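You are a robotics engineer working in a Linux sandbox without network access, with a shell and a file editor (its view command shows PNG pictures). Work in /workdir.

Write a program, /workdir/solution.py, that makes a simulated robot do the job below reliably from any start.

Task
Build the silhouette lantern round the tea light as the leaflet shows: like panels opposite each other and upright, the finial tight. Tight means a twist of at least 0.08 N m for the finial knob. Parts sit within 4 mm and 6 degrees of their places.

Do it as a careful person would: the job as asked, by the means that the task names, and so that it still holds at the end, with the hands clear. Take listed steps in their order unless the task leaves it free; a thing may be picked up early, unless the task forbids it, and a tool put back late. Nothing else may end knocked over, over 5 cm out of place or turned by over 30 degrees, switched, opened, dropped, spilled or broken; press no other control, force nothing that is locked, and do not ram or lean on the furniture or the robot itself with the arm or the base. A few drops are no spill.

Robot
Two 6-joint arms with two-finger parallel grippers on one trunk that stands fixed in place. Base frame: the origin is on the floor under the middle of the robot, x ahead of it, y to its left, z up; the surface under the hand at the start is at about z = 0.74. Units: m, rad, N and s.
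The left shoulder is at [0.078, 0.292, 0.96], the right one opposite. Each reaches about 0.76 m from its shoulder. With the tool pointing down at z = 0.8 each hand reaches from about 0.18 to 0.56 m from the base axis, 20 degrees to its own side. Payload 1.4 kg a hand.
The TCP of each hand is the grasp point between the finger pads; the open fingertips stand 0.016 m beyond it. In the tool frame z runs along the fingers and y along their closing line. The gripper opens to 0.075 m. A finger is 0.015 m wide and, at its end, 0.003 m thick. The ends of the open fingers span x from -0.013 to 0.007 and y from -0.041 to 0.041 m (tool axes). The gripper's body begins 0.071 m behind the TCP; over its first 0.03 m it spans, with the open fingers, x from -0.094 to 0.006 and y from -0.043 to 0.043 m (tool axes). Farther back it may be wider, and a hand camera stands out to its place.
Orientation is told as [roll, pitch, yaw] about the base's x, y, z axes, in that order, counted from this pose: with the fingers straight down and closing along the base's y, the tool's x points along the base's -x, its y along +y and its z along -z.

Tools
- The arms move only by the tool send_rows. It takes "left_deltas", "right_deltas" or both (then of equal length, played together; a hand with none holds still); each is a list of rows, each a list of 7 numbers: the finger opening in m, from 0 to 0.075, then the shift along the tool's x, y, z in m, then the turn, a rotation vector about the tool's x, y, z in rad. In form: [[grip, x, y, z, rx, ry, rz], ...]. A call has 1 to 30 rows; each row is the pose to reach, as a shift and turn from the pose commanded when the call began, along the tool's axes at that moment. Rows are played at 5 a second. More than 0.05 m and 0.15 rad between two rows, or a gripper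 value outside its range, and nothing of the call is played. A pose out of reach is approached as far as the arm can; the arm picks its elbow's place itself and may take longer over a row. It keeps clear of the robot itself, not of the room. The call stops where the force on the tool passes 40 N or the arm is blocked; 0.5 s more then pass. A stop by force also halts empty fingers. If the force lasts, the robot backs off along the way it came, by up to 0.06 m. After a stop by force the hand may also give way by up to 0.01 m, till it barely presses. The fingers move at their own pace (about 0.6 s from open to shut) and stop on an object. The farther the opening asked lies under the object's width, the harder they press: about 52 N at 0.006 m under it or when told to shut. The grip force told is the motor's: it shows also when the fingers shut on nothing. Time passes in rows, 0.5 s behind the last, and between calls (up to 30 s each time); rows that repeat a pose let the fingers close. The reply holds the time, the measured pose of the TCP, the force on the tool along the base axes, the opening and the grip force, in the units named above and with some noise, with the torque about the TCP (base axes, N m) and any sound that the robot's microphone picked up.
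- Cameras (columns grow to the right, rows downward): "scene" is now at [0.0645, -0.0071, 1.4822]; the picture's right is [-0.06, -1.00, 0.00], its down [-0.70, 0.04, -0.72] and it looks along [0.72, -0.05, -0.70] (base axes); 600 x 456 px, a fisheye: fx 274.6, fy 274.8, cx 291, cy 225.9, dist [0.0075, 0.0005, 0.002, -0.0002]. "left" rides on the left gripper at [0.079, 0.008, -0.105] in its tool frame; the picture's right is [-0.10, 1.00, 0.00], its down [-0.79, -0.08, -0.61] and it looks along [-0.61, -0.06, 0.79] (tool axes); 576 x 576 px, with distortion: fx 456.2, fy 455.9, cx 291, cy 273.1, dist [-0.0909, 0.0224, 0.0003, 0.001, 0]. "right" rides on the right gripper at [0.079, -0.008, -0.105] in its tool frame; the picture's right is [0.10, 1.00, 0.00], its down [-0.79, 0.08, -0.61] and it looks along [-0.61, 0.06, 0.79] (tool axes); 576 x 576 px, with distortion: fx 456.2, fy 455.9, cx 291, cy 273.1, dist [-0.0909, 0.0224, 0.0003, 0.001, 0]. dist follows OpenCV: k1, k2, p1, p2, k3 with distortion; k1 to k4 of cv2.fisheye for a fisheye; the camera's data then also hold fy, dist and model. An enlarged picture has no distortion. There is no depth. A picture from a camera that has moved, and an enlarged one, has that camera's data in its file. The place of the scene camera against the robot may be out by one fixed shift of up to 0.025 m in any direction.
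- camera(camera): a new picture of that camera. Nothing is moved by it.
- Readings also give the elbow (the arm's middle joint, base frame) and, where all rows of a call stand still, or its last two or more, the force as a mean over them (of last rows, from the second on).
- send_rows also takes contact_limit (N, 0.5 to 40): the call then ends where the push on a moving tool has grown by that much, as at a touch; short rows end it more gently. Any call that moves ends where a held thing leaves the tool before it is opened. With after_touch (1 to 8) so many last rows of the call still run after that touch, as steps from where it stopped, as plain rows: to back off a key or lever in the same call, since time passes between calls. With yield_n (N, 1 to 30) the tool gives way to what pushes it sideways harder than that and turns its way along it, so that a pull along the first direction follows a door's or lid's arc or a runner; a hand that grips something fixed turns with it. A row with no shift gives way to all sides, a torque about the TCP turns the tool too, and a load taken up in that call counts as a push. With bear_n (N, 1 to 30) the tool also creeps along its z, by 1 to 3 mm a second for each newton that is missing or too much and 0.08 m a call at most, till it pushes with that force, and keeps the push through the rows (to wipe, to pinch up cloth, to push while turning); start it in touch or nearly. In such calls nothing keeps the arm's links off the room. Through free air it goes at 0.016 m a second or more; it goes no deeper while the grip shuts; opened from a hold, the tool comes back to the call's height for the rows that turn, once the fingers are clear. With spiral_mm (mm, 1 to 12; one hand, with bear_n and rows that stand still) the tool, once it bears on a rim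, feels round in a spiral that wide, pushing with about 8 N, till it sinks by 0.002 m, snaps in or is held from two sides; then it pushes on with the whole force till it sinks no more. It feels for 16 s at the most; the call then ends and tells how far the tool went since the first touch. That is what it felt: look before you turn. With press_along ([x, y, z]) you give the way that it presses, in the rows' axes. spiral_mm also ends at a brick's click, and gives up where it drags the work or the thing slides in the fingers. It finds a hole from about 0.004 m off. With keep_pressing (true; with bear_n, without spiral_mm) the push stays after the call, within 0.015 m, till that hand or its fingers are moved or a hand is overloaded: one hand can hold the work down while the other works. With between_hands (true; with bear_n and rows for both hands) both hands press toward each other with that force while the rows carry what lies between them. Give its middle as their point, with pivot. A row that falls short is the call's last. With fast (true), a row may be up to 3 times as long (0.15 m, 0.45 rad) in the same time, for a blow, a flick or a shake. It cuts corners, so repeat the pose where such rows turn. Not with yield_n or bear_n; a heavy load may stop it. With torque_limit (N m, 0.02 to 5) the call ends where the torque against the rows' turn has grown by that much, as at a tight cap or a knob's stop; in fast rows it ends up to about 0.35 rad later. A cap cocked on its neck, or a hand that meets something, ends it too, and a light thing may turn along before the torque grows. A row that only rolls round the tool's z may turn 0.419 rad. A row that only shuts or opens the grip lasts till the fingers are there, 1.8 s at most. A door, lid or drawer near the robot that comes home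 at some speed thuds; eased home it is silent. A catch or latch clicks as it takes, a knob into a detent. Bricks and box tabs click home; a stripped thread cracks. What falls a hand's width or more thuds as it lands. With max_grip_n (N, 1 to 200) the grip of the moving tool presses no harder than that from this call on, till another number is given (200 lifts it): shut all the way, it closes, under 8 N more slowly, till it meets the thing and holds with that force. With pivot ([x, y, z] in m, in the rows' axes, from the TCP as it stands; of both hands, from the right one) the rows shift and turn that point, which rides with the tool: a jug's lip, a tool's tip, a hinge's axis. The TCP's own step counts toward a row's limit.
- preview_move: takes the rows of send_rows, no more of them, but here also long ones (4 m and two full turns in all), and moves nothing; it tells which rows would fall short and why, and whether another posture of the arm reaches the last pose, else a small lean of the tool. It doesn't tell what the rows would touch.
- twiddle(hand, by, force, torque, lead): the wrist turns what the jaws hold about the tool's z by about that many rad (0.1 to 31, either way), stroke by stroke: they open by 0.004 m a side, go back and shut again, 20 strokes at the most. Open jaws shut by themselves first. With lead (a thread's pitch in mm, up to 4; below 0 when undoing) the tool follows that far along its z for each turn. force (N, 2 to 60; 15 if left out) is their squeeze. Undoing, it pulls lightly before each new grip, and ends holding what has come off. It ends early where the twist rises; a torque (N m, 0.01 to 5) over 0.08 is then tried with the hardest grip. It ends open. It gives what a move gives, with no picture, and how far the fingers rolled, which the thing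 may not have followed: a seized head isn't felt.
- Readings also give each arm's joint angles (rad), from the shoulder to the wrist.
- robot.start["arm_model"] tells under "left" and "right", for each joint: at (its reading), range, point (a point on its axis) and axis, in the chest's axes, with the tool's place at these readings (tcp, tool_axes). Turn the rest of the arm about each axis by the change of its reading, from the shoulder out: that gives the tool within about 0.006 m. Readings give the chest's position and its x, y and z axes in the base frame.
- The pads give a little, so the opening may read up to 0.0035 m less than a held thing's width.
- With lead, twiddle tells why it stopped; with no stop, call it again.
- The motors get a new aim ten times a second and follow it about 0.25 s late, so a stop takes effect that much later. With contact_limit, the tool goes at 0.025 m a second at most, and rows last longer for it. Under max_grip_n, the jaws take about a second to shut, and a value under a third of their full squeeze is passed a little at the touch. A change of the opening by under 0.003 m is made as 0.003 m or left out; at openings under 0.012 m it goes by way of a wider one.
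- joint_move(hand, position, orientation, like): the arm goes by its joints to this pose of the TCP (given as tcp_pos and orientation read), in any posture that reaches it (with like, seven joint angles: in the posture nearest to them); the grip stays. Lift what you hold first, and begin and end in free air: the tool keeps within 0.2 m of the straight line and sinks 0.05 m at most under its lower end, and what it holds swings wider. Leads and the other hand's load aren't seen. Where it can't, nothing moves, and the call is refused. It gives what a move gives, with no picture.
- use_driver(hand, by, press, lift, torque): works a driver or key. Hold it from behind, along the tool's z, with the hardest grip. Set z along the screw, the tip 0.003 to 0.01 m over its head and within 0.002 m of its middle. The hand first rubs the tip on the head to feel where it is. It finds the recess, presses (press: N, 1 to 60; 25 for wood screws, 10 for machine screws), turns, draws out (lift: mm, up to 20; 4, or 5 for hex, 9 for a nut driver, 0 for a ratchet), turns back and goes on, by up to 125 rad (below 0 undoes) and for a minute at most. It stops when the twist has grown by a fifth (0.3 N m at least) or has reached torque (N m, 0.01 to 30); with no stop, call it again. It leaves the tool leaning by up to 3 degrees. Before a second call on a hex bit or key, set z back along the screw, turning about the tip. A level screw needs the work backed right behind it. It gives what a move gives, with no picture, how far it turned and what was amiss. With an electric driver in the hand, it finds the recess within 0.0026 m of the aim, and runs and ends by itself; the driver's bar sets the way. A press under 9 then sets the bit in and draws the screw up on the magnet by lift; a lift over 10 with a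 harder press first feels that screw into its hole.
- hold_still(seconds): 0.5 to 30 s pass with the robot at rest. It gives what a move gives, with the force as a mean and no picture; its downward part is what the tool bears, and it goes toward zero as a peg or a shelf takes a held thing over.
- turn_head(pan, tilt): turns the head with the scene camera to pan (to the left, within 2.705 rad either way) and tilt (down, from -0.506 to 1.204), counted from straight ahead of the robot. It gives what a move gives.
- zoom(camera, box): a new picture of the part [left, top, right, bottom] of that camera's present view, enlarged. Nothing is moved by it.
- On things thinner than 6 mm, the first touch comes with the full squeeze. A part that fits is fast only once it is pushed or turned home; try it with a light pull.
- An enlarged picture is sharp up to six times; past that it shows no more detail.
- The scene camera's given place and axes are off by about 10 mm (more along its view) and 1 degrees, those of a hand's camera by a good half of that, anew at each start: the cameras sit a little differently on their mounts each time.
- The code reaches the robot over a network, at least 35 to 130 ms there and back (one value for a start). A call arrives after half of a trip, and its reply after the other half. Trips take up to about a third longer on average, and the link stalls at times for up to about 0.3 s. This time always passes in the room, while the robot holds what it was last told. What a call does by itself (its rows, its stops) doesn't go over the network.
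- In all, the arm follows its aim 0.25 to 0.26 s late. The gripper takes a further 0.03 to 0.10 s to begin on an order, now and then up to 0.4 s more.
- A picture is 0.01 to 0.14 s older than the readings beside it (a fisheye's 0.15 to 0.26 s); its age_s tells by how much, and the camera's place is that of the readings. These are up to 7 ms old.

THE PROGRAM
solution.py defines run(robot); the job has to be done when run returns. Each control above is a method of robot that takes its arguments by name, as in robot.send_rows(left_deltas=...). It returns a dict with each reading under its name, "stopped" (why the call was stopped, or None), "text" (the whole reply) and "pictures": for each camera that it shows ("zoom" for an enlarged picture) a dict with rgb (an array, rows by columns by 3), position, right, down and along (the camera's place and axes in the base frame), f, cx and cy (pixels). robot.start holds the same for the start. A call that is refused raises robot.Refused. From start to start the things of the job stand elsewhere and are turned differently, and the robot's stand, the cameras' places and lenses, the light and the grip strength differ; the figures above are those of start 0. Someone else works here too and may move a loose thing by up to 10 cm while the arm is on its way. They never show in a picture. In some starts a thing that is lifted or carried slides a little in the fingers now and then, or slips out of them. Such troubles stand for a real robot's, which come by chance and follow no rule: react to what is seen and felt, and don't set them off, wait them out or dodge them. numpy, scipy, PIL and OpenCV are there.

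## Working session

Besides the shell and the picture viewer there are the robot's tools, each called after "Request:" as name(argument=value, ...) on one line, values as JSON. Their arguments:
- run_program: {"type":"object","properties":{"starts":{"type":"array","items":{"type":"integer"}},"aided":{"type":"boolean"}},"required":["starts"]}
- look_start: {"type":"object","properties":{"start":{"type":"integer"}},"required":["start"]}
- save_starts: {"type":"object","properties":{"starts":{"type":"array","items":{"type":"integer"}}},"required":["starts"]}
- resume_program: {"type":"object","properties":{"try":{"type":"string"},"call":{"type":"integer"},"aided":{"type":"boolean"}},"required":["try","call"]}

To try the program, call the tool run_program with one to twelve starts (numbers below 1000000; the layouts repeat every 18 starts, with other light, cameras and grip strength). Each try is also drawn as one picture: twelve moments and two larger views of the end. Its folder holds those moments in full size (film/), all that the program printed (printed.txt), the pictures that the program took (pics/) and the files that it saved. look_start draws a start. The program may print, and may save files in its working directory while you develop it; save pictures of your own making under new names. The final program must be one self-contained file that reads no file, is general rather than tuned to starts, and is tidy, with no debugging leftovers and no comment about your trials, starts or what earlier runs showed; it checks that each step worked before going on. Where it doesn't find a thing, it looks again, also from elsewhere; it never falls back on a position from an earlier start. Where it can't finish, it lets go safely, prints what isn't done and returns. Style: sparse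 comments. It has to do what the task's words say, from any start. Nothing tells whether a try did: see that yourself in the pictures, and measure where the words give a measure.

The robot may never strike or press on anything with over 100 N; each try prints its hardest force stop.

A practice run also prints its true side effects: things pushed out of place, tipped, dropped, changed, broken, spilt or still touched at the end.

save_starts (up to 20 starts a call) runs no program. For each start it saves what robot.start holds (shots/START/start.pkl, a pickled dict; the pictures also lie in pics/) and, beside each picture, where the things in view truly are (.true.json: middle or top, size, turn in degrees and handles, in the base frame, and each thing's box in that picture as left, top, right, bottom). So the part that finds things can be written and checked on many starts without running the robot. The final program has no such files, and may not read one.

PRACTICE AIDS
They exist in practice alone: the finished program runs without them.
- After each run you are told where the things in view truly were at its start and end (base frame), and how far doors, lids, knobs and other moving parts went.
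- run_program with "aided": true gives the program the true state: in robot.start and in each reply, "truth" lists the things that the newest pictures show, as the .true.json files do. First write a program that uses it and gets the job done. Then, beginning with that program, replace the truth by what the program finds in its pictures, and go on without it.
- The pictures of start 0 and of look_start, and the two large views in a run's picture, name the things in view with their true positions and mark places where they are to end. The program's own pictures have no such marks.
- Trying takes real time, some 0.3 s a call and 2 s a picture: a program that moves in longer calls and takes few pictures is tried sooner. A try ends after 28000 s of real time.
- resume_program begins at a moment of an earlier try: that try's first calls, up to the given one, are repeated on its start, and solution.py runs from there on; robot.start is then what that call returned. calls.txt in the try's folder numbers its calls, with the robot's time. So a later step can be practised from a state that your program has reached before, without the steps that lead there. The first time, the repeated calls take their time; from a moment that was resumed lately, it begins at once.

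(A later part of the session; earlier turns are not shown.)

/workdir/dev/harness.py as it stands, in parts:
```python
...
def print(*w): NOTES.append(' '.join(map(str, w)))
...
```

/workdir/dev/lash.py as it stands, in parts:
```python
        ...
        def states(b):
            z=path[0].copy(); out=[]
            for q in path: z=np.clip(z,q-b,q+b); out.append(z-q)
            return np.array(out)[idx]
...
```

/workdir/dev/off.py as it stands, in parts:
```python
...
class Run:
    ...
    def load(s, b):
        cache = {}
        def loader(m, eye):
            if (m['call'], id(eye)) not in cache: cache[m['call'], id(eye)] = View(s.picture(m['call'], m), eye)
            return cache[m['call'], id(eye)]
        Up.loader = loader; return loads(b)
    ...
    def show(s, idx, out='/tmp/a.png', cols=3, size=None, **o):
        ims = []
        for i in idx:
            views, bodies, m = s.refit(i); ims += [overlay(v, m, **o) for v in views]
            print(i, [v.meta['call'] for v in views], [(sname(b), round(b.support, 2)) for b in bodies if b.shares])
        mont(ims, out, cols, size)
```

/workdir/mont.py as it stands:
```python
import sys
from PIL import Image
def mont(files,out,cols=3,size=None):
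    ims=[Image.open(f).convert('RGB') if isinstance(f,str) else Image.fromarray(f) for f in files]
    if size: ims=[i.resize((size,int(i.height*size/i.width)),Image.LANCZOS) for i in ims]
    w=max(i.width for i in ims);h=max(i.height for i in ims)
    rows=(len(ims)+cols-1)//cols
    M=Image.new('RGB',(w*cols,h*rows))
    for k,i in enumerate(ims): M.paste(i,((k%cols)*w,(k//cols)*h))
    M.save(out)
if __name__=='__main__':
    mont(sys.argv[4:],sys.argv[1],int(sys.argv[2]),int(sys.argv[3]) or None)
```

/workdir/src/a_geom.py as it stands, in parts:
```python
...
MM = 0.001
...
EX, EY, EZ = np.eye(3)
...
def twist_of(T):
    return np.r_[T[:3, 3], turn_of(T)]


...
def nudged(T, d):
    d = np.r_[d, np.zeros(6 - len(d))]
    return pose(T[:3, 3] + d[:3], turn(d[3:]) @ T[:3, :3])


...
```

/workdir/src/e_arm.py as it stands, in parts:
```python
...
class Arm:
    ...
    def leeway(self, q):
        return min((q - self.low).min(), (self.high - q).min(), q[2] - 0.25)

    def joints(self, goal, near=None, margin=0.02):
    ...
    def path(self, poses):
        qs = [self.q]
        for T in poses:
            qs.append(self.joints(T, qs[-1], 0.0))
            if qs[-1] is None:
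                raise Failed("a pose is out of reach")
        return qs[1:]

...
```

```bash
cd /workdir && cat src/i_fit.py; cat dev/main.py dev/harness.py
```

```text
# ---------------------------------------------------------------- fitting the parts

class Fitter(Finder):
    def spot(self, arm, part):
        """Finds a standing part from the hand that hovers over it."""
        view, slack = arm.view(corners_of(part), 0.018), part.kind.slack * MM
        lines = [span(2.6 * s, step) if s > 2 * step else [0] for s, step in zip(slack, (0.0012,) * 3 + (0.014,) * 3)]
        if part.name == "panel":
            lines[0], lines[3] = span(0.006, 0.002), span(0.12, 0.02)
        before = part.T
        part.T, _ = seek([view], part, self.bodies(), part.T @ grid(*lines))
        support = self.measure([view], {part: part.kind.slack}, 0.002)
        note("spot", part.name, support, twist_of(inv(before) @ part.T) * 1000)
        if support < 0.45:
            part.T = before
            raise Failed("the %s isn't where it was" % part.name)

    def take(self, part, uses):
        kind = part.kind
        for arm in self.arms:
            if arm.load is part:
                return arm, self.best_use(self.open_room(arm, part), part, inv(part.T), uses)[1]
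        arm, R, grip, use = self.plan(part, uses)
        part.T = part.T @ R
        arm.set_grip(kind.wide, max_grip_n=kind.force)
        self.go(arm, nudged(part.T @ grip, kind.rise * EZ))
        self.spot(arm, part)
        above = nudged(part.T @ grip, 0.8 * kind.rise * EZ)
        if np.linalg.norm(gap(arm.hand.T, above)[:2]) > 3 * MM:
            arm.slide(above)
        arm.reach(part.T @ grip, 1.5 * MM)
        miss = twist_of(grip @ inv(arm.hand.T) @ part.T)
        arm.set_grip(0)
        arm.play([], rest=3)
        note("take", arm.name, np.round(np.arcsin(grip[0, 2]) / DEG), miss * 1000, arm.width)
        if not -0.006 < arm.width - kind.width < 0.002 or arm.width < 0.0006:
            arm.set_grip(kind.wide)
            arm.slide(nudged(arm.hand.T, kind.rise * EZ))
            raise Failed("the %s isn't in the fingers" % part.name)
        part.T = inv(grip) @ twist(miss * [1, 0, 1, 0, 1, 0] if part.name != "roof" else miss)
        part.parent, arm.load, arm.held_by = arm.hand, part, grip
        arm.slide(nudged(arm.hand.T, (kind.rise + 0.005) * EZ))
        return arm, use

    def bring(self, arm, place, points):
        """Carries the load to a pose over its place and measures it there."""
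        part = arm.load
        self.go(arm, place @ inv(part.T))
        self.watch(arm, apply(place, points))
        self.see(arm, doubt=0.01)

    def see(self, arm, free=None, doubt=0.12):
        part = arm.load
        views = self.look(corners_of(part), free, part, doubt)
        if part.support < 0.4:
            raise Failed("the %s isn't seen in the hand" % part.name)
        return views

    def line_up(self, arm, place, point, tolerance, tries=3):
        """Holds the load at a pose, till a point of it is seen within tolerance of where it belongs."""
        for _ in range(tries):
            arm.reach(place @ inv(arm.load.T), tolerance, apply(arm.load.T, point), 5)
            self.see(arm)
            miss = apply(arm.load.world(), point) - apply(place, point)
            note("line up", miss * 1000, gap(place, arm.load.world())[3:] * 1000, arm.load.support)
            if np.abs(miss * [1, 1, 0.5]).max() < tolerance:
                break

    def lift(self, arm, place, height):
        T = arm.load.world()
        arm.carry(nudged(T, (height - gap(place, T)[2]) * EZ))

    def release(self, arm):
        part = arm.load
        arm.relax()
        part.T, part.parent, arm.load = part.world(), None, None
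        arm.set_grip(part.kind.free)
        arm.slide(nudged(arm.hand.T, part.kind.rise * EZ))

    def confirm(self, part, place, spread):
        """Looks whether a part that was let go sits in its place."""
        part.T = place
        self.look(corners_of(part), {part: spread})
        miss = gap(place, part.T)
        note("confirm", part.name, part.support, miss * 1000)
        if part.support < 0.4 or np.linalg.norm(miss[:3]) > 3 * MM or np.linalg.norm(miss[3:]) > 5 * DEG:
            raise Failed("the %s doesn't sit in its place" % part.name)
        part.T, part.parent = inv(self.base.T) @ part.T, self.base
        part.seat, part.fitted = inv(self.base.T) @ place, True

    def fit_light(self, light):
        arm, seat = self.take(light, light_uses(self.base.T))
        self.bring(arm, nudged(seat, 0.03 * EZ), lathe([(19, 0), (19, 18)], 6))
        for _ in range(4):
            self.line_up(arm, nudged(seat, 0.011 * EZ), ANY, 1.2 * MM)
            arm.push(nudged(seat, -MM * EZ), 5, ANY, -EZ, ANY)
            self.see(arm)
            miss = gap(seat, light.world())
            note("light down", miss * 1000)
            if miss[2] < 2.5 * MM and np.linalg.norm(miss[:2]) < 3 * MM:
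                self.release(arm)
                return self.confirm(light, seat, [2, 2, 2, 40, 40, 0.1])
        raise Failed("the tea light doesn't go into the ring")

    def fit_post(self, post, corner):
        """Sets a corner of the tilted post into the socket's corner, and rights it from there."""
        arm, (socket, way) = self.take(post, post_uses(self.base.T, corner))
        low, ahead = 5.7 * MM * way, socket[:3, :3] @ unit(way)

        def miss(tag):
            self.see(arm)
            P = inv(socket) @ post.world()
            note(tag, (apply(P, low) - low) * (way + EZ) * 1000, turn_of(P) * 1000, post.support)
            return apply(P, low) - low

        for _ in range(6):
            self.bring(arm, post_pose(socket, way, 3.5, 20), box((-6, 6), (-6, 6), (-20, 0, 20, 50)))
            self.line_up(arm, post_pose(socket, way, 3.5, 5), low, 2 * MM)
            arm.push(post_pose(socket, way, 3.5, -2.8), 4, low, -0.5 * EZ, ANY)
            force = -0.5 * EZ
            for side in (0.6, -0.6, 0):
                force, start = 2 * unit(ahead + side * np.cross(EZ, ahead)) - 0.5 * EZ, force
                arm.push(post_pose(socket, way, -0.5, -3), 3, low, force, start)
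            if np.abs(miss("corner")[:2]).max() < 2.5 * MM:
                force, start = 1.2 * ahead - 2 * EZ, force
                arm.push(post_pose(socket, way, -0.5, -5, 0), 10, low, force, start)
                arm.push(post_pose(socket, way, 0, -21, 0), 6, low, -2.5 * EZ, force)
                if miss("down")[2] < -16 * MM:
                    self.release(arm)
                    return self.confirm(post, nudged(socket, -0.02 * EZ), [0.5, 0.5, 2, 30, 30, 0.2])
            self.lift(arm, socket, 0.02)
        raise Failed("the post doesn't go into its socket")

    def fit_panel(self, panel, side):
        """Hooks the tilted panel's low corner into the first post's groove, levels it, swings its other edge
        into the second groove and lets it down."""
        arm, slot = self.take(panel, panel_uses(self.base.T, side))
        posts = [b for b in self.things if b.shape is POST]
        posts = [min(posts, key=lambda p: np.linalg.norm(p.world()[:3, 3] - apply(slot, s * SOCKET * EX))) for s in (-1, 1)]
        first, back = -32.5 * MM * EX, -0.8 * slot[:3, 0]
        loose = {post: [0.3, 0.3, 0.1, 30, 30, 0.2] for post in posts}

        def offsets(tag):
            """How far each edge stands from the middle of its post's top, along the panel and across it (mm)."""
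            self.see(arm, loose)
            tops = np.array([apply(inv(panel.world()) @ post.world(), 108 * MM * EZ) for post in posts]) / MM
            note(tag, apply(inv(slot) @ panel.world(), first) * 1000, "tops", *tops[:, :2], np.array([b.support for b in [panel] + posts]))
            return np.abs(tops[:, 0]) - 32.5, tops[:, 1]

        def hook():
            self.line_up(arm, panel_pose(slot, -26, 0, 93, 12), first, 1.5 * MM)
            arm.carry(panel_pose(slot, -26, 0, 81, 12))
            arm.push(panel_pose(slot, -33, 0, 81, 12), 4, first, back, ANY)
            for _ in range(4):
                along, across = offsets("hook")
                if along[0] < 4.5 and abs(across[0]) < 1.6:
                    return True
                if along[0] < 4.5 or abs(across[0]) > 5:
                    return False
                arm.push(panel_pose(slot, -33.5, 6 * np.sign(across[0]), 81, 12), 7, first, back)
                arm.push(panel_pose(slot, -35, 0, 81, 12), 5, first, back)

        def centred(z):
            """With one edge in its groove, wipes the other over its post's face till the post drops onto it."""
            for _ in range(5):
                along, across = offsets("centre")
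                inside = (along < 5) & (np.abs(across) < 1.6)
                if inside.all():
                    return True
                free = inside.argmin()
                if not inside.any() or along[free] < 4.5 or abs(across[free]) > 6:
                    return False
                side = 1 if free else -1
                x = np.clip(-0.5 * side - 0.5 * (apply(inv(slot), panel.world()[:3, 3])[0] / MM + 0.5 * side), -1.5, 1.5)
                level = panel_pose(slot, x - 32.5, 0, z)
                for swing in (4.5 * DEG * side * np.sign(across[free]), 0):
                    arm.slide(swung(level, apply(level, side * first), swing * EZ) @ inv(panel.T), 1.5 * MM)

        def lower():
            arm.push(panel_pose(slot, -36, 0, 78), 10, first, back)
            for x, z in ((-33, 76), (-32.5, 45)):
                arm.carry(panel_pose(slot, x, 0, z))
                if not centred(z):
                    return False
            arm.carry(panel_pose(slot, -32.5, 0, 0))
            self.see(arm, loose)
            return gap(slot, panel.world())[2] < 6 * MM

        for _ in range(6):
            self.bring(arm, panel_pose(slot, -26.5, 0, 102, 12), box((-32, 0, 32), (0,), (-20, 0, 30)))
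            if hook() and lower():
                self.release(arm)
                return self.confirm(panel, slot, [1, 1, 2, 30, 10, 10])
            self.lift(arm, slot, 0.102)
        raise Failed("the panel doesn't go into its grooves")

    def fit_roof(self, roof):
        arm, seat = self.take(roof, roof_uses(self.base.T))
        self.bring(arm, nudged(seat, 0.025 * EZ), box((-46, 46), (-46, 46), (0, 8)))
        for radius in (2, 4, 5, 5):
            self.line_up(arm, nudged(seat, 0.012 * EZ), ANY, 1.2 * MM)
            arm.push(nudged(seat, -MM * EZ), 5, ANY, -1.5 * EZ, ANY)
            self.see(arm)
            note("roof down", gap(seat, roof.world()) * 1000)
            round_trip = [nudged(seat, np.array([radius * np.cos(a), radius * np.sin(a), -1]) * MM)
                          for a in np.arange(13) * np.pi / 6] + [nudged(seat, -MM * EZ)]
            arm.press([P @ inv(roof.T) for P in round_trip], roof.T[:3, 3], -2 * EZ)
            self.see(arm)
            miss = gap(seat, roof.world())
            note("roof round", miss * 1000)
            if miss[2] + 0.05 * np.abs(miss[3:5]).sum() < 3 * MM:
                self.release(arm)
                return self.confirm(roof, seat, [2, 2, 2, 30, 30, 30])
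        raise Failed("the roof doesn't go over the posts")

    def start_finial(self, finial, roof):
        """Sets the finial on the stud and gives it a first turn; tells the arm and the hand's poses in a stroke."""
        arm, top = self.take(finial, finial_uses(roof.world() @ pose(STUD_TOP * EZ)))
        loose = {roof: [2, 2, 0.5, 5, 5, 30]}

        def at(height, angle):
            return pose(apply(roof.world(), (STUD_TOP + height * MM) * EZ), top[:3, :3] @ turn(angle * EZ))

        def seated(tag):
            self.see(arm, loose)
            miss = apply(inv(roof.world()), finial.world()[:3, 3]) - STUD_TOP * EZ
            note(tag, miss * 1000, twist_of(roof.T) * 1000, finial.support, roof.support)
            return np.linalg.norm(miss[:2]) < 1.1 * MM and miss[2] < -0.4 * MM

        for _ in range(8):
            self.bring(arm, at(15, 0.7), lathe([(11, -20), (11, 0), (13, 15)], 6))
            self.see(arm, loose)
            self.line_up(arm, at(3.5, 0.7), ANY, 0.7 * MM)
            arm.push(at(-3, 0.7), 4, ANY, -EZ, ANY)
            if seated("down"):
                arm.press([at(-1.5, a) @ inv(finial.T) for a in np.linspace(0.7, -0.7, 13)[1:]], finial.T[:3, 3], -2 * EZ)
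                if seated("turned"):
                    arm.relax()
                    finial.T, finial.parent, arm.load = pose((STUD_TOP - 1.2 * MM) * EZ), roof, None
                    arm.set_grip(finial.kind.wide)
                    return arm, top[:3, :3]
            self.lift(arm, at(0, 0), 0.015)
        raise Failed("the finial doesn't go on the stud")

    def fit_finial(self, finial):
        """Screws the finial down in strokes, till the fingers slip on it at a twist well above the one asked."""
        roof, = self.parts("roof")
        arm, R = self.start_finial(finial, roof)
        grip, points = arm.held_by, np.r_[corners_of(finial), corners_of(roof)]
        free = {roof: [2, 2, 0.5, 5, 5, 30], finial: [0.3, 0.3, 0.6, 1, 1, 0.1]}

        def axis(angle, centre=None):
            x, y, z = finial.world()[:3, 3]
            return pose([x, y, z] if centre is None else [*centre[:2, 3], z], R @ turn(angle * EZ))

        room, ends = Room(arm, [b for b in self.bodies() if b not in (finial, roof)], self.other(arm)), [0.0, 0.0]
        for k, step in enumerate((0.1, -0.1)):
            while abs(ends[k]) < 1.45:
                q = arm.joints(axis(ends[k] + step) @ grip, margin=0.1)
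                if q is None or room.clearance(q) < 0.025:
                    break
                ends[k] += step
        note("ends", *ends)
        angle, force, idle = -0.7, 26, []
        for _ in range(int(60 / max(ends[0] - ends[1], 0.8))):
            arm.follow(arm.path([axis(a) @ grip for a in np.linspace(angle, ends[0], 18)[1:]]))
            self.look(points, free)
            note("regrip", gap(arm.hand.T, axis(ends[0]) @ grip)[:3] * 1000, (finial.T[:3, 3] - STUD_TOP * EZ) * 1000, twist_of(roof.T) * 1000, finial.support, roof.support)
            if min(finial.support, roof.support) < 0.4:
                raise Failed("the finial isn't seen on the roof")
            arm.reach(axis(ends[0]) @ grip, 1.8 * MM)
            arm.set_grip(0, max_grip_n=force)
            held, depth, twists = inv(arm.hand.T) @ axis(ends[0]), (STUD_TOP - finial.T[2, 3]) / MM, [0, 0]
            for piece in np.array_split(np.linspace(*ends, 25)[1:], 6 if depth > 5.5 else 1):
                arm.press([axis(a, self.base.T) @ inv(held) for a in piece], held[:3, 3], -EZ)
                angle = piece[-1]
                twists.append(arm.reply[arm.name + "_moment"][2])
                if depth > 5.5 and idle and min(twists[-2:]) > np.median(idle) + 0.11:
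                    note("tight", np.array(twists), np.median(idle))
                    return self.leave_finial(arm, finial, roof, free)
            note("stroke", arm.width, np.array(twists))
            idle += twists[-1:] * (depth < 5.5)
            force = min(force + 5 * (depth > 6.8), 40)
            arm.relax()
            arm.set_grip(finial.kind.wide)
        raise Failed("the finial doesn't get tight")

    def leave_finial(self, arm, finial, roof, free):
        """The posts have play in their sockets: stands the lantern straight before letting go."""
        seat = self.base.T @ pose(ROOF_SEAT * EZ)
        arm.relax()
        for _ in range(3):
            self.look(corners_of(roof), free)
            miss = gap(roof.world(), seat) * [1, 1, 0, 0, 0, 1]
            miss[5] = wrap(miss[5], 90 * DEG)
            note("straighten", miss * 1000)
            if np.linalg.norm(miss[:2]) < 1.5 * MM and abs(miss[5]) < 1.5 * DEG:
                break
            before = arm.hand.T
            arm.slide(nudged(swung(before, roof.world()[:3, 3], miss[3:]), miss[:3]))
            roof.T = inv(self.base.T) @ nudged(roof.world(), miss * 0.7)
        arm.relax()
        arm.set_grip(finial.kind.wide)
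        arm.slide(nudged(arm.hand.T, 0.035 * EZ))
        finial.fitted = True

_attempt = Job.attempt
def _logged_attempt(s, *a):
    key = '%d' % (11 - len(s.steps))
    while key in STATES: key += '+'
    checkpoint(key, s); return _attempt(s, *a)
Job.attempt = _logged_attempt
_recover = Job.recover
def _logged_recover(s, t):
    STATES['r%d' % s.robot.n] = (s.robot.n, dumps(s)); return _recover(s, t)
Job.recover = _logged_recover
_panorama = panorama
def panorama(robot):
    p = _panorama(robot); Image.fromarray(p['rgb']).save('pano%d.png' % robot.n); p['call'] = 'pano%d' % robot.n; return p
def dev_main(robot):
    if 'STATE' in globals():
        job = restore(robot)
    else:
        job = Job(robot); job.prepare()
    job.build(); note('DONE', robot.t)


# ================= development harness
import pickle, io, time, base64, zlib, traceback, copy
from PIL import Image, ImageDraw
np.set_printoptions(suppress=True, linewidth=220, precision=2)
LOG = []
FITS = []
class Rec:
    def __init__(s, robot):
        s._r = robot; s.start = robot.start; s.Refused = robot.Refused; s.n = 0; s.truth = robot.start.get('truth'); s.truths = []; s.t = 0
        LOG.append(('start', {}, strip(robot.start)))
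    def __getattr__(s, name):
        fn = getattr(s._r, name)
        def call(**k):
            r = fn(**k); s.n += 1
            s.t = r.get('time', s.t)
            if r.get('pictures') and 'truth' in r: s.truth = r['truth']; s.truths.append(s.truth)
            for p in r.get('pictures', {}).values(): p['call'] = s.n
            LOG.append((name, k, strip(r)))
            odd = [l for l in r.get('text', '').split('\n') if name not in ('zoom', 'camera') and not l.startswith(('time', 'left_', 'right_', 'chest', 'head pan', 'left joints', 'right joints'))]
            if odd or r.get('stopped'): print('   [call %d %s] %s | %s' % (s.n, name, r.get('stopped'), ' / '.join(odd)[:400]))
            return r
        return call
def strip(r):
    r = {k: v for k, v in r.items() if k != 'truth'}
    r['pictures'] = {n: {k: v for k, v in p.items() if k != 'rgb'} for n, p in r.get('pictures', {}).items()}
    return r
class Pk(pickle.Pickler):
    def persistent_id(s, o):
        if isinstance(o, type) and globals().get(o.__name__) is o and o.__module__ == Frame.__module__: return ('g', o.__name__)
        if isinstance(o, Rec): return ('robot',)
        if isinstance(o, np.ndarray) and o.ndim == 3 and o.dtype == np.uint8: return ('img', o.shape)
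        if isinstance(o, Shape):
            for n, v in globals().items():
                if v is o: return ('g', n)
            if getattr(o, 'made', None): return ('made',) + o.made
        if isinstance(o, View): return ('view', o.meta, o.eye)
class Up(pickle.Unpickler):
    robot = None; loader = None
    def persistent_load(s, p):
        if p[0] == 'g': return globals()[p[1]]
        if p[0] == 'robot': return Up.robot
        if p[0] == 'img': return np.zeros(p[1], np.uint8)
        if p[0] == 'made': return globals()[p[1]](*p[2])
        if p[0] == 'view': return Up.loader(p[1], p[2]) if Up.loader else None
def dumps(o):
    b = io.BytesIO(); Pk(b).dump(o); return b.getvalue()
def loads(b): return Up(io.BytesIO(b)).load()
def tagged(name):
    fn = globals()[name]
    def make(*a):
        sh = fn(*a); sh.made = (name, a); return sh
    globals()[name] = make
tagged('gripper_shape'); tagged('finger_shape')
_vi = View.__init__
def _view_init(s, picture, eye=None):
    _vi(s, picture, eye); s.meta = {k: v for k, v in picture.items() if k != 'rgb'}
View.__init__ = _view_init
_fit = fit
def sname(b):
    return next((n for n, v in globals().items() if v is b.shape), getattr(b.shape, 'made', ('?',))[0])
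def fit(views, bodies, reach, pairs, **k):
    k['pairs'] = pairs
    for b in bodies: b.shares = {}
    if not str(views[0].meta.get('call')).startswith('pano'): FITS.append(dumps((views, bodies, reach, k)))
    return _fit(views, bodies, reach, **k)
def overlay(view, matches, gamma=.6, scale=1):
    im = Image.fromarray((255 * (view.rgb / 255) ** gamma).astype(np.uint8))
    if scale != 1: im = im.resize((int(im.width * scale), int(im.height * scale)), Image.BICUBIC)
    d = ImageDraw.Draw(im)
    for v, body, E, found, normal, weight, span, noise in matches:
        if v is view:
            uv = v.pixels(apply(body.world(), E[:, :3])); ok = (abs(((uv - found) * normal).sum(1)) < 1.5 * noise) & (weight > .3)
            for (x, y), o in zip((uv + .5) * scale, ok): d.rectangle([x - .5, y - .5, x + .5, y + .5], fill=(0, 255, 255) if o else (255, 0, 0))
    return np.array(im)
STATES = {}
def checkpoint(name, job):
    STATES[name] = (job.robot.n, dumps(job)); print('## checkpoint', name, 'call', job.robot.n, 't', job.robot.t)
def run(robot):
    rec = Rec(robot); Up.robot = REC[0] = rec; t = time.process_time()
    try:
        dev_main(rec)
    except Exception:
        print(traceback.format_exc())
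    finally:
        print('calls', rec.n, 'cpu', round(time.process_time() - t), 'fits', len(FITS))
        open('notes.txt', 'w').write('\n'.join(NOTES) + '\n'); import builtins; builtins.print(NOTES[-2:][0][-300:])
        pickle.dump(dict(log=LOG, fits=FITS, states=STATES, follows=FOLLOWS), open('log.pkl', 'wb'))

def truth_pose(t, lift):
    return pose(np.array(t['centre']) - [0, 0, lift], turn(t['yaw'] * DEG * EZ))
def from_truth(job):
    tr = {}
    for t in job.robot.truth: tr.setdefault(t['name'], []).append(t)
    c = np.mean([t['centre'] for t in tr['corner post']], 0) * [1, 1, 0] + [-.055, -.1995, .775] if 'lantern base' not in tr else np.array(tr['lantern base'][0]['centre']) + [0, 0, .01]; z = c - [0, 0, .026]
    job.base = Frame(pose(c), shape=BASE)
    job.posts = [Part('post', pose(z + [.055, .132 + .045 * k, 0])) for k in range(4)]
    at = [(.083, -.15), (-.007, -.25), (.083, -.25), (-.007, -.15)]; Q = turn(90 * DEG * EZ)
    job.panels = [Part('panel', pose(z + [x, y, 0], Q)) for x, y in at]
    job.holders = [Frame(pose(z + [x, y, 0], Q), shape=HOLDER) for x, y in at]
    job.rack = Frame(pose(z + [.055, .1995, 0]), shape=RACK)
    job.roof = Part('roof', truth_pose(tr['lantern roof'][0], .027))
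    job.light = Part('tea light', truth_pose(tr['battery tea light'][0], .017))
    job.finial = Part('finial', truth_pose(tr['finial knob'][0], .015))
    job.leaflet = Frame(pose(z + [.17, 0, -.009], turn(15 * DEG * EY)), shape=Shape([box((0, 100), (-260, 260), (0, 275))]))
    job.board = Frame(pose(z), shape=BOARD); job.light.T = pose(job.light.T[:3, 3]); job.finial.T = pose(job.finial.T[:3, 3])
    job.things = [job.base, Frame(job.base.T, shape=HOLES), job.board, job.rack, job.leaflet, job.roof, job.light, job.finial] + job.posts + job.panels + job.holders
def true_of(robot, name, near):
    return min(((t['centre'], t['yaw'], t['tilt']) for t in robot.truth if t['name'] == name), key=lambda t: np.linalg.norm(t[0] - near), default=None)

REC = [None]
NOTES = []
def print(*w): NOTES.append(' '.join(map(str, w)))
def note(*w):
    print('%4d' % REC[0].n, 'f%d' % len(FITS), *[round(float(x), 4 if abs(x) < .08 else 2) if isinstance(x, (float, np.floating)) else np.round(x, 1) if isinstance(x, np.ndarray) and np.abs(x).max() > 1 else x for x in w])

def restore(robot):
    n, b = pickle.loads(zlib.decompress(base64.b64decode(STATE))); robot.n = n
    return loads(b)
FOLLOWS = []
_follow = Arm.follow
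def _logged_follow(s, path, loads=None):
    before = s.q, s.motors, s.sag, s.drag; done = _follow(s, path, loads)
    FOLLOWS.append((REC[0].n, s.name, loads is not None, np.array(path), *before, s.aim, s.q, s.motors, s.load is not None)); return done
Arm.follow = _logged_follow
```

```bash
cd /workdir && python3 - <<'E'
import re
p='src/i_fit.py'; s=open(p).read()
s=s.replace("            idle += twists[-1:] * (depth < 5.5)\n","            if depth < 5.5:\n                idle.append(twists[-1])\n")
open(p,'w').write(s)
E
cat dev/resume.py dev/sum.py dev/off.py; python3 dev/resume.py 019_start39 10 dev/main.py; ls runs | tail -20
```

```text
import sys,pickle,glob,base64,zlib,os
d=sorted(glob.glob('/workdir/runs/'+sys.argv[1]+'*'))[-1]
S=pickle.load(open(d+'/log.pkl','rb'))['states']
if len(sys.argv)<4: print({k:v[0] for k,v in S.items()}); sys.exit()
open('/tmp/state.py','w').write('STATE = %r\n'%base64.b64encode(zlib.compress(pickle.dumps(S[sys.argv[2]]))))
os.system('/workdir/build.sh /tmp/state.py '+' '.join(sys.argv[3:])); print(os.path.basename(d),'call',S[sys.argv[2]][0])
import sys,glob,re
for d in sorted(glob.glob('/workdir/runs/'+sys.argv[1]+'*')):
    L=open(d+'/notes.txt').read().split('\n'); cps=[l.split() for l in L if l.startswith('## checkpoint')]
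    end=[l for l in L if l.startswith('calls')]; calls=[int(c[4]) for c in cps]+[int(end[0].split()[1])]
    print(d.split('/')[-1],'DONE' if any(re.search(r'f\d+ DONE',l) for l in L) else 'NOT DONE',end[0],'|',' '.join('%s:%d'%(c[2],b-a) for c,a,b in zip(cps,calls,calls[1:])))
    for l in L:
        m=re.search(r'slid\? (\S+) (\S+)',l)
        if re.search(r'TROUBLE|\[call|Error|Failed|Dropped|tight|Refused',l) or m and float(m[2])>float(m[1])+.06 or 'base moved' in l and max(map(lambda x:abs(float(x)),l.split('[')[1][:-1].split()[:2]))>2: print('   ',l[:230])
import glob, sys, json, os
sys.path.insert(0, '/workdir')
for _f in sorted(glob.glob('/workdir/src/*.py')) + ['/workdir/dev/harness.py']: exec(compile(open(_f).read(), _f, 'exec'))
from mont import mont
from builtins import print
class Run:
    def __init__(s, pat):
        s.dir = sorted(glob.glob('/workdir/runs/' + pat + '*'))[-1]
        s.__dict__.update(pickle.load(open(s.dir + '/log.pkl', 'rb')))
        s.pics = [(json.load(open(f)), f[:-5] + '.png') for f in sorted(glob.glob(s.dir + '/pics/*zoom.json'), key=lambda f: int(os.path.basename(f).split('_')[0]))]
        metas = [e[2]['pictures']['zoom'] for e in s.log if e[0] == 'zoom']
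        s.file = {m['call']: p[1] for m, p in zip(metas[::-1], s.pics[::-1])}; s.meta = {m['call']: m for m in metas}
    def picture(s, call, m=None): return dict(m or s.meta[call], rgb=np.array(Image.open(s.file.get(call) or '%s/%s.png' % (s.dir, call)).convert('RGB')))
    def load(s, b):
        cache = {}
        def loader(m, eye):
            if (m['call'], id(eye)) not in cache: cache[m['call'], id(eye)] = View(s.picture(m['call'], m), eye)
            return cache[m['call'], id(eye)]
        Up.loader = loader; return loads(b)
    def refit(s, i, **o):
        views, bodies, reach, k = s.load(s.fits[i]); m = _fit(views, bodies, reach, **k)
        return views, bodies, m
    def show(s, idx, out='/tmp/a.png', cols=3, size=None, **o):
        ims = []
        for i in idx:
            views, bodies, m = s.refit(i); ims += [overlay(v, m, **o) for v in views]
            print(i, [v.meta['call'] for v in views], [(sname(b), round(b.support, 2)) for b in bodies if b.shares])
        mont(ims, out, cols, size)
1959 solution.py
019_start39 call 482
015_start18
015_start25
016_start18
016_start19
016_start20
016_start21
016_start22
016_start23
017_start25
017_start28
017_start29
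017_start30
017_start31
017_start32
018_start38
018_start39
019_start38
019_start39
019_start40
019_start41
```

Request:
resume_program(try="019_start39", call=482)

```text
start 39: the program ran to its end; ended at 1052 s after 169 calls; force stops 0; side effects: none; picture: runs/020_start39/film.png
truly, at the start (base frame, m): battery tea light middle [0.337, 0.4, 0.766], turned -70.0 degrees; corner post middle [0.427, 0.348, 0.803], turned -90.0 degrees; corner post middle [0.427, 0.303, 0.803], turned -90.0 degrees; corner post middle [0.427, 0.258, 0.803], turned -90.0 degrees; corner post middle [0.427, 0.213, 0.803], turned -90.0 degrees; fir tree panel middle [0.455, -0.07, 0.792], turned -90.0 degrees; butterfly panel middle [0.455, -0.17, 0.792], turned -90.0 degrees; fir tree panel middle [0.365, -0.17, 0.792], turned -90.0 degrees; butterfly panel middle [0.365, -0.07, 0.792], turned -90.0 degrees; lantern roof middle [0.28, -0.055, 0.776], turned -179.0 degrees; finial knob middle [0.263, 0.059, 0.764], turned -65.0 degrees; pendant box middle [0.372, -0.61, 0.749], turned -86.0 degrees; lantern base middle [0.372, 0.08, 0.765], turned -90.0 degrees; green job board middle [0.342, 0.08, 0.756], turned -90.0 degrees; wax tin middle [0.462, -0.61, 0.748], turned -90.0 degrees; lantern leaflet middle [0.638, 0.052, 0.873], turned -99.0 degrees
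truly, at the end (base frame, m): battery tea light middle [0.371, 0.081, 0.792], turned -99.0 degrees; corner post middle [0.408, 0.044, 0.809], turned -91.0 degrees; corner post middle [0.408, 0.116, 0.809], turned -91.0 degrees; corner post middle [0.336, 0.044, 0.809], turned -91.0 degrees; corner post middle [0.336, 0.116, 0.809], turned -90.0 degrees; fir tree panel middle [0.408, 0.079, 0.818], turned -91.0 degrees; fir tree panel middle [0.336, 0.081, 0.818], turned -91.0 degrees; butterfly panel middle [0.371, 0.044, 0.818], turned 180.0 degrees; lantern roof middle [0.371, 0.08, 0.883], turned -90.0 degrees; finial knob middle [0.371, 0.08, 0.92], turned 66.0 degrees; pendant box middle [0.372, -0.61, 0.749], turned -86.0 degrees; wax tin middle [0.462, -0.61, 0.748], turned -90.0 degrees; green job board middle [0.342, 0.08, 0.756], turned -90.0 degrees; lantern base middle [0.372, 0.08, 0.765], turned -90.0 degrees
 651 f45 DONE 1052.2
```

```bash
cd /workdir && tail -32 runs/020_start39/notes.txt | cut -c1-220
```

```text
 514 f15 regrip [-3.   0.9 -1.6] [ 0.  -0.2 -1.2] [ -0.3   0.7  81.6  -3.2   3.7 -12.2] 0.78 0.77
 517 f15 stroke 0.0251 [0.   0.   0.12]
 523 f17 regrip [ 1.2 -0.2 -0.3] [ 0.1 -0.2 -1.6] [  0.5  -0.4  81.9  -3.3   2.7 -20.6] 0.84 0.76
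 525 f17 stroke 0.0251 [0.   0.   0.03]
 531 f19 regrip [ 0.44 -0.2  -0.94] [ 0.1 -0.2 -2.1] [  0.8  -0.4  81.9  -3.8   2.3 -16.2] 0.83 0.77
 533 f19 stroke 0.0251 [0.   0.   0.11]
 539 f21 regrip [ 0.1  1.9 -1.1] [ 0.1 -0.2 -2.5] [  0.2   0.2  81.7  -2.8   2.5 -24.2] 0.81 0.78
 542 f21 stroke 0.0247 [0.   0.   0.13]
 548 f23 regrip [-0.8  0.9 -1.8] [ 0.1 -0.2 -3. ] [  0.3  -0.3  81.8  -3.2   2.4 -18. ] 0.81 0.77
 550 f23 stroke 0.0247 [0.   0.   0.11]
 556 f25 regrip [-0.5  3.  -0.2] [ 0.1 -0.1 -3.4] [ -0.2   0.6  81.7  -3.3   2.4 -33. ] 0.78 0.76
 559 f25 stroke 0.0251 [0.  0.  0.1]
 565 f27 regrip [ 0.52 -0.81 -0.23] [ 0.1 -0.1 -3.9] [  1.3   0.2  81.9  -3.4   3.6 -22.8] 0.83 0.75
 567 f27 stroke 0.0251 [0.   0.   0.08]
 573 f29 regrip [-1.4 -0.5  0.8] [ 0.1 -0.1 -4.4] [  0.3  -0.3  81.9  -3.3   1.9 -18.2] 0.81 0.77
 575 f29 stroke 0.0251 [0.   0.   0.05]
 581 f31 regrip [0.51 0.24 0.75] [ 0.1 -0.1 -4.8] [  0.1   0.2  82.   -4.4   1.8 -29.7] 0.82 0.76
 583 f31 stroke 0.0251 [0.  0.  0.1]
 589 f33 regrip [ 0.28 -0.53 -0.16] [ 0.1 -0.1 -5.2] [  0.9   0.   82.   -4.    3.5 -31. ] 0.8 0.76
 591 f33 stroke 0.0251 [0.   0.   0.07]
 597 f35 regrip [-0.2  1.3 -1. ] [ 0.1 -0.1 -5.7] [  1.2   0.5  81.9  -2.5   3.4 -22.9] 0.8 0.73
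 604 f35 stroke 0.0247 [0.   0.   0.04 0.08 0.12 0.08 0.09 0.08]
 610 f37 regrip [-1.1  0.2 -0.3] [ 0.1 -0.1 -6.1] [  1.2   0.3  82.   -3.2   3.4 -21.6] 0.84 0.74
 617 f37 stroke 0.0247 [0.   0.   0.07 0.08 0.1  0.11 0.09 0.09]
 623 f39 regrip [ 0.4 -1.2  0.4] [ 0.1 -0.1 -6.6] [  1.   -0.   82.   -3.4   1.9 -16.8] 0.85 0.77
 630 f39 stroke 0.0247 [0.   0.   0.05 0.06 0.09 0.1  0.07 0.22]
 636 f41 regrip [-0.6  -0.89  0.26] [ 0.1 -0.1 -7. ] [  0.2  -0.4  81.9  -3.5   2.  -24.5] 0.81 0.76
 639 f41 tight [0.   0.   0.37 0.42] 0.1
 642 f43 straighten [-1.1  1.  -0.   0.  -0.  63.8]
 645 f45 straighten [ 0.3  0.3 -0.   0.   0.   3.9]
 651 f45 DONE 1052.2
calls 651 cpu 19 fits 45
```

View /workdir/runs/020_start39/film.png

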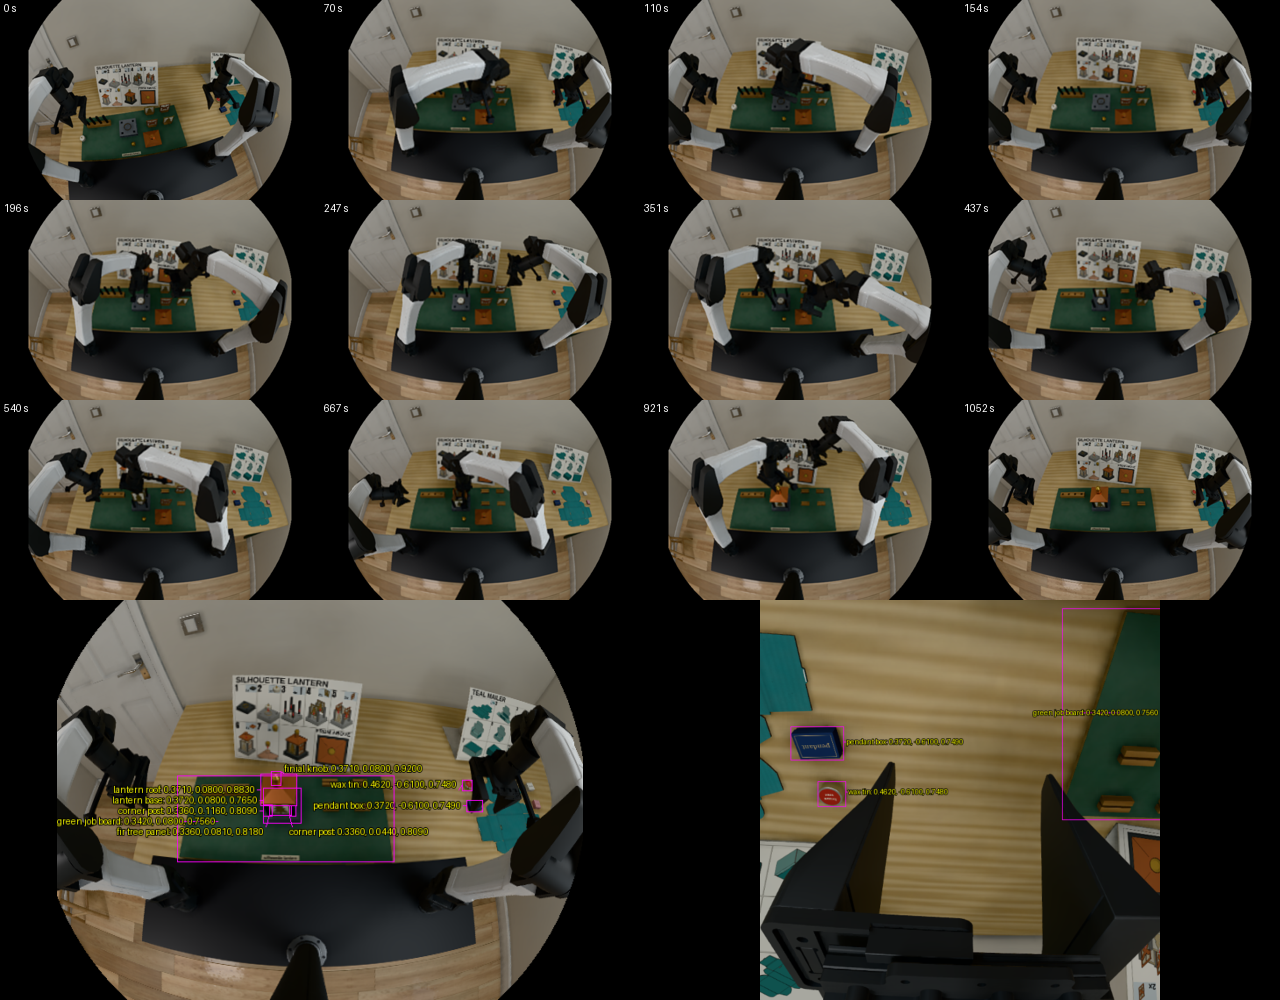

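```bash
cd /workdir; grep -n -B14 -A6 TROUBLE runs/019_start38/notes.txt | head -50 | cut -c1-200; python3 - <<'E'
import sys; sys.path.insert(0,'dev')
from off import *
r=Run('019_start38'); print({k:v[0] for k,v in r.states.items()})
k=[k for k in r.states if k.startswith('r')][0]
job=r.load(r.states[k][1])
for a in job.arms: print(a.name,a.q.round(2),a.low.round(2),a.high.round(2),twist_of(a.hand.T).round(3))
a=job.arms[0]
q=a.q
for h in range(0,40,5):
    q=a.joints(nudged(a.hand.T,h*MM*EZ),q,-1); print(h,q.round(3),a.leeway(q))
E
```

```text
34- 146 f57 line up [-1.4 -0.7  0.6] [-2.6  2.1 -2.4] 0.89
35- 152 f59 corner [-0.8 -0.4 -5.3] [ 171.1 -167.6    5.2] 0.86
36- 156 f61 down [ -0.    0.3 -19.6] [ 4.6 -3.3  0.2] 0.86
37- 161 f63 confirm post 0.93 [ 0.1 -0.3  0.4 -0.6 -3.7  0. ]
38-## checkpoint 2 call 161 t 284.9
39- 164 f64 spot post 0.93 [-2.2  0.9  0.5  8.5 -1.   0.5]
40- 168 f64 take left 10.0 [-1.6 -0.1 -1.7 -0.1  5.5  1.4] 0.0115
41- 172 f65 watch 38 0.48 0.92
42- 178 f69 line up [-0.6  2.6 -3.2] [ 4.5 10.1  1.5] 0.83
43- 182 f71 line up [-0.3  0.8 -1.4] [ 1.8  2.7 -0.9] 0.83
44- 188 f73 slid? 0.75 0.77 [-0.9  0.  -1.5 -0.  25.   0. ]
45- 188 f73 corner [-0.8 -0.3 -3.4] [ 175.  -202.5   -0.5] 0.72
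46- 192 f75 slid? 0.73 0.75 [-0.9  0.  -1.5 -0.  25.   0. ]
47- 192 f75 down [ -0.6   0.3 -18.6] [-0.9 -1.8  1.4] 0.76
48: 194 f75 TROUBLE a pose is out of reach
49-Traceback (most recent call last):
50-  File "solution.py", line 1796, in build
51-    self.attempt(*self.steps[0])
52-    ~~~~~~~~~~~~^^^^^^^^^^^^^^^^
53-  File "solution.py", line 1943, in _logged_attempt
54-    checkpoint(key, s); return _attempt(s, *a)
{'0': 62, '1': 108, '2': 161, 'r194': 194}
left [0.47 1.13 0.58 1.28 1.64 0.52] [-2.58 -1.54  0.03 -1.54  0.03 -2.06] [3.02 2.06 3.05 1.54 3.11 2.06] [ 0.51  0.07  0.85 -0.    2.98 -0.  ]
right [ 0.14  0.81  0.72  1.33  0.91 -1.46] [-2.58 -1.54  0.03 -1.54  0.03 -2.06] [3.02 2.06 3.05 1.54 3.11 2.06] [ 0.57 -0.16  0.98 -1.93  1.7   0.44]
0 [0.47 1.13 0.58 1.28 1.65 0.52] 0.2543819911723826
5 [0.47 1.14 0.55 1.31 1.65 0.52] 0.22944733565974218
10 [0.47 1.14 0.52 1.33 1.65 0.52] 0.20238516636168757
15 [0.47 1.15 0.48 1.36 1.65 0.52] 0.17232202949226028
20 [0.47 1.17 0.43 1.4  1.65 0.52] 0.13747342217045766
25 [0.47 1.19 0.36 1.44 1.65 0.52] 0.09248331754772265Traceback (most recent call last):
  File "<stdin>", line 10, in <module>
AttributeError: 'NoneType' object has no attribute 'round'
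```

```bash
cd /workdir && grep -n -B10 -A3 TROUBLE runs/019_start41/notes.txt | cut -c1-200 | head -90
```

```text
19-  78 f30 line up [-1.   0.2  1. ] [ 4.8 -2.3 -2. ] 0.63
20-  81 f32 light down [ 0.8  0.3  2.8 -2.  -3.2 -1.9]
21-  88 f34 line up [-0.6  0.1 -3.5] [ 3.1  1.5 -1.8] 0.63
22-  91 f36 line up [-1.4  0.5 -1.2] [ 1.9  6.8 -1.6] 0.62
23-  94 f38 line up [-0.97  0.34 -0.78] [5.  7.2 2.9] 0.63
24-  97 f40 light down [ 0.8 -0.4  2.7  0.5 -3.9 -0.7]
25- 102 f42 line up [-0.3 -0.  -1.1] [-1.2  3.  -0.5] 0.63
26- 105 f44 light down [  2.6  -0.5   5.9   2.  -14.   -0.6]
27- 108 f46 line up [ 0.9  0.3 -1.3] [ 3.  -7.8 -0.3] 0.64
28- 111 f48 light down [  3.4  -0.9   6.   -6.1 -12.   -0.5]
29: 111 f48 TROUBLE the tea light doesn't go into the ring
30- 124 f48 base moved 0.87 [-0.02 -0.01 -0.   -0.    0.   -0.24]
31- 124 f48 found roof None 0.73 0.0 [ -96.  -263.3  -26.    -0.    -0.   303.8]
32- 124 f48 found post None 0.71 0.0 [ 54.9 133.  -26.1  -0.6  -0.4   8.2]
--
41-## checkpoint 0+ call 124 t 231.1
42- 128 f49 watch 62 0.54 0.97
43- 134 f53 line up [0.47 0.11 0.91] [ 1.  -3.3  0.4] 0.6
44- 137 f55 light down [ 0.7 -0.1  3.  -7.  10.4  0.8]
45- 140 f57 line up [ 0.5  0.4 -1.6] [ 8.3 -3.1  2.9] 0.59
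46- 143 f59 light down [0.8 0.1 3.  0.9 1.1 4.6]
47- 148 f61 line up [ 1.  -0.7 -1.3] [ 1.  -2.3 -1.1] 0.58
48- 151 f63 light down [ 0.7 -0.5  2.6  3.5 -7.1 -0.8]
49- 154 f65 line up [-0.8  0.9 -2. ] [-0.95 -0.18 -0.56] 0.6
50- 157 f67 light down [ 0.7 -0.6  2.8 -1.9 -1.8 -0.2]
51: 157 f67 TROUBLE the tea light doesn't go into the ring
52- 169 f67 base moved 0.88 [0.03 0.04 0.   0.   0.   0.33]
53- 169 f67 found roof None 0.72 0.0 [ -96.  -263.4  -26.    -0.    -0.   304.1]
54- 169 f67 found post None 0.71 0.0 [ 54.9 132.9 -26.1  -0.9  -0.5   7.4]
--
114- 373 f145 watch 37 0.86 0.94
115- 380 f149 line up [ 0.6 -1.  -3. ] [-6.8 -4.2 -2.7] 0.86
116- 383 f151 line up [-0.4  -0.03  0.39] [-3.  -1.4 -1.4] 0.91
117- 387 f153 hook [-34.8   0.1  80.5] tops [-35.3  -0.2] [38.3  0. ] [0.88 0.88 0.87]
118- 391 f155 centre [-34.3  -0.8  78.4] tops [-36.2   0.5] [38.1  0.7] [0.86 0.87 0.9 ]
119- 395 f157 centre [-29.8  -1.5  76.1] tops [-39.3   1.3] [35.5  0.3] [0.9  0.83 0.89]
120- 399 f159 centre [-32.1   0.7  79.6] tops [-39.1  -1.2] [35.2 -0.6] [0.9  0.82 0.86]
121- 403 f161 centre [-32.1   0.5  76.2] tops [-37.1  -0.4] [35.2 -0.6] [0.9  0.85 0.87]
122- 406 f163 centre [-32.6   0.4  41.7] tops [-36.8  -0.4] [34.6 -0.8] [0.89 0.85 0.91]
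123- 414 f167 confirm panel 0.88 [ 0.7  5.2  0.  -0.8 -0.3 -2.1]
124: 414 f167 TROUBLE the panel doesn't sit in its place
125- 426 f167 base moved 0.62 [-0.2 -0.2 -0.   0.   0.   1.8]
126- 426 f167 found roof None 0.72 0.0 [ -96.  -263.3  -26.    -0.    -0.   304.6]
127- 426 f167 found panel butterfly 0.83 0.009 [  -3.5 -150.9  -25.9 -103.8  -95.1 1566.8]
128- 426 f167 found panel butterfly 0.81 -0.0053 [  87.4 -250.8  -25.9 -102.2 -102.  1571.6]
129- 426 f167 found finial None 0.71 0.0 [-124.5   93.1  -26.1   -0.     0.     0.1]
130-## checkpoint 6+ call 426 t 697.9
131- 436 f167 base moved 0.59 [-0.2 -0.2 -0.   0.   0.   1.5]
132- 436 f167 found roof None 0.72 0.0 [ -96.  -263.4  -26.    -0.    -0.   304.2]
133- 436 f167 found panel butterfly 0.83 0.0183 [  -3.6 -150.8  -25.9 -102.6  -93.9 1567.4]
134- 436 f167 found panel butterfly 0.8 -0.0064 [  87.4 -250.9  -25.9 -102.3 -102.1 1570.9]
135- 436 f167 found finial None 0.73 0.0 [-124.5   93.1  -26.1   -0.     0.     0.1]
136: 446 f197 TROUBLE the panel isn't to be seen
137- 457 f197 base moved 0.6 [-0.2 -0.2 -0.   0.   0.   1.7]
138- 457 f197 found roof None 0.72 0.0 [ -96.  -263.4  -26.    -0.    -0.   304.3]
139- 457 f197 found panel butterfly 0.83 0.0118 [  -3.5 -150.8  -25.9 -103.3  -94.6 1567.6]
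140- 457 f197 found panel butterfly 0.8 -0.0134 [  87.5 -250.9  -25.9 -102.9 -102.7 1571.2]
141- 457 f197 found finial None 0.72 0.0 [-124.5   93.1  -26.1   -0.     0.     0.1]
142-## checkpoint 6++ call 457 t 812.5
143- 466 f197 base moved 0.61 [-0.2  -0.17 -0.04  0.    0.01  0.91]
144- 466 f197 found roof None 0.72 0.0 [ -96.  -263.4  -26.    -0.    -0.   304.3]
145- 466 f197 found panel butterfly 0.83 0.0317 [  -3.5 -150.8  -25.9 -103.7  -95.  1566.8]
146- 466 f197 found panel butterfly 0.79 -0.0064 [  87.4 -250.9  -25.9 -102.2 -102.  1571.1]
147- 466 f197 found finial None 0.71 0.0 [-124.5   93.1  -26.1   -0.     0.     0.1]
148: 476 f229 TROUBLE the panel isn't to be seen
149-Traceback (most recent call last):
150-  File "solution.py", line 1894, in run
151-    dev_main(rec)
```

```bash
cd /workdir && python3 - <<'E'
import sys; sys.path.insert(0,'dev')
from off import *
r=Run('019_start41'); r.show([166,31],cols=2,size=600)
E
```

```text
166 [413, 414] [('BASE', np.float64(0.8)), ('PANEL', np.float64(0.88))]
31 [80, 81] [('BASE', np.float64(0.95)), ('LIGHT', np.float64(0.58))]
```

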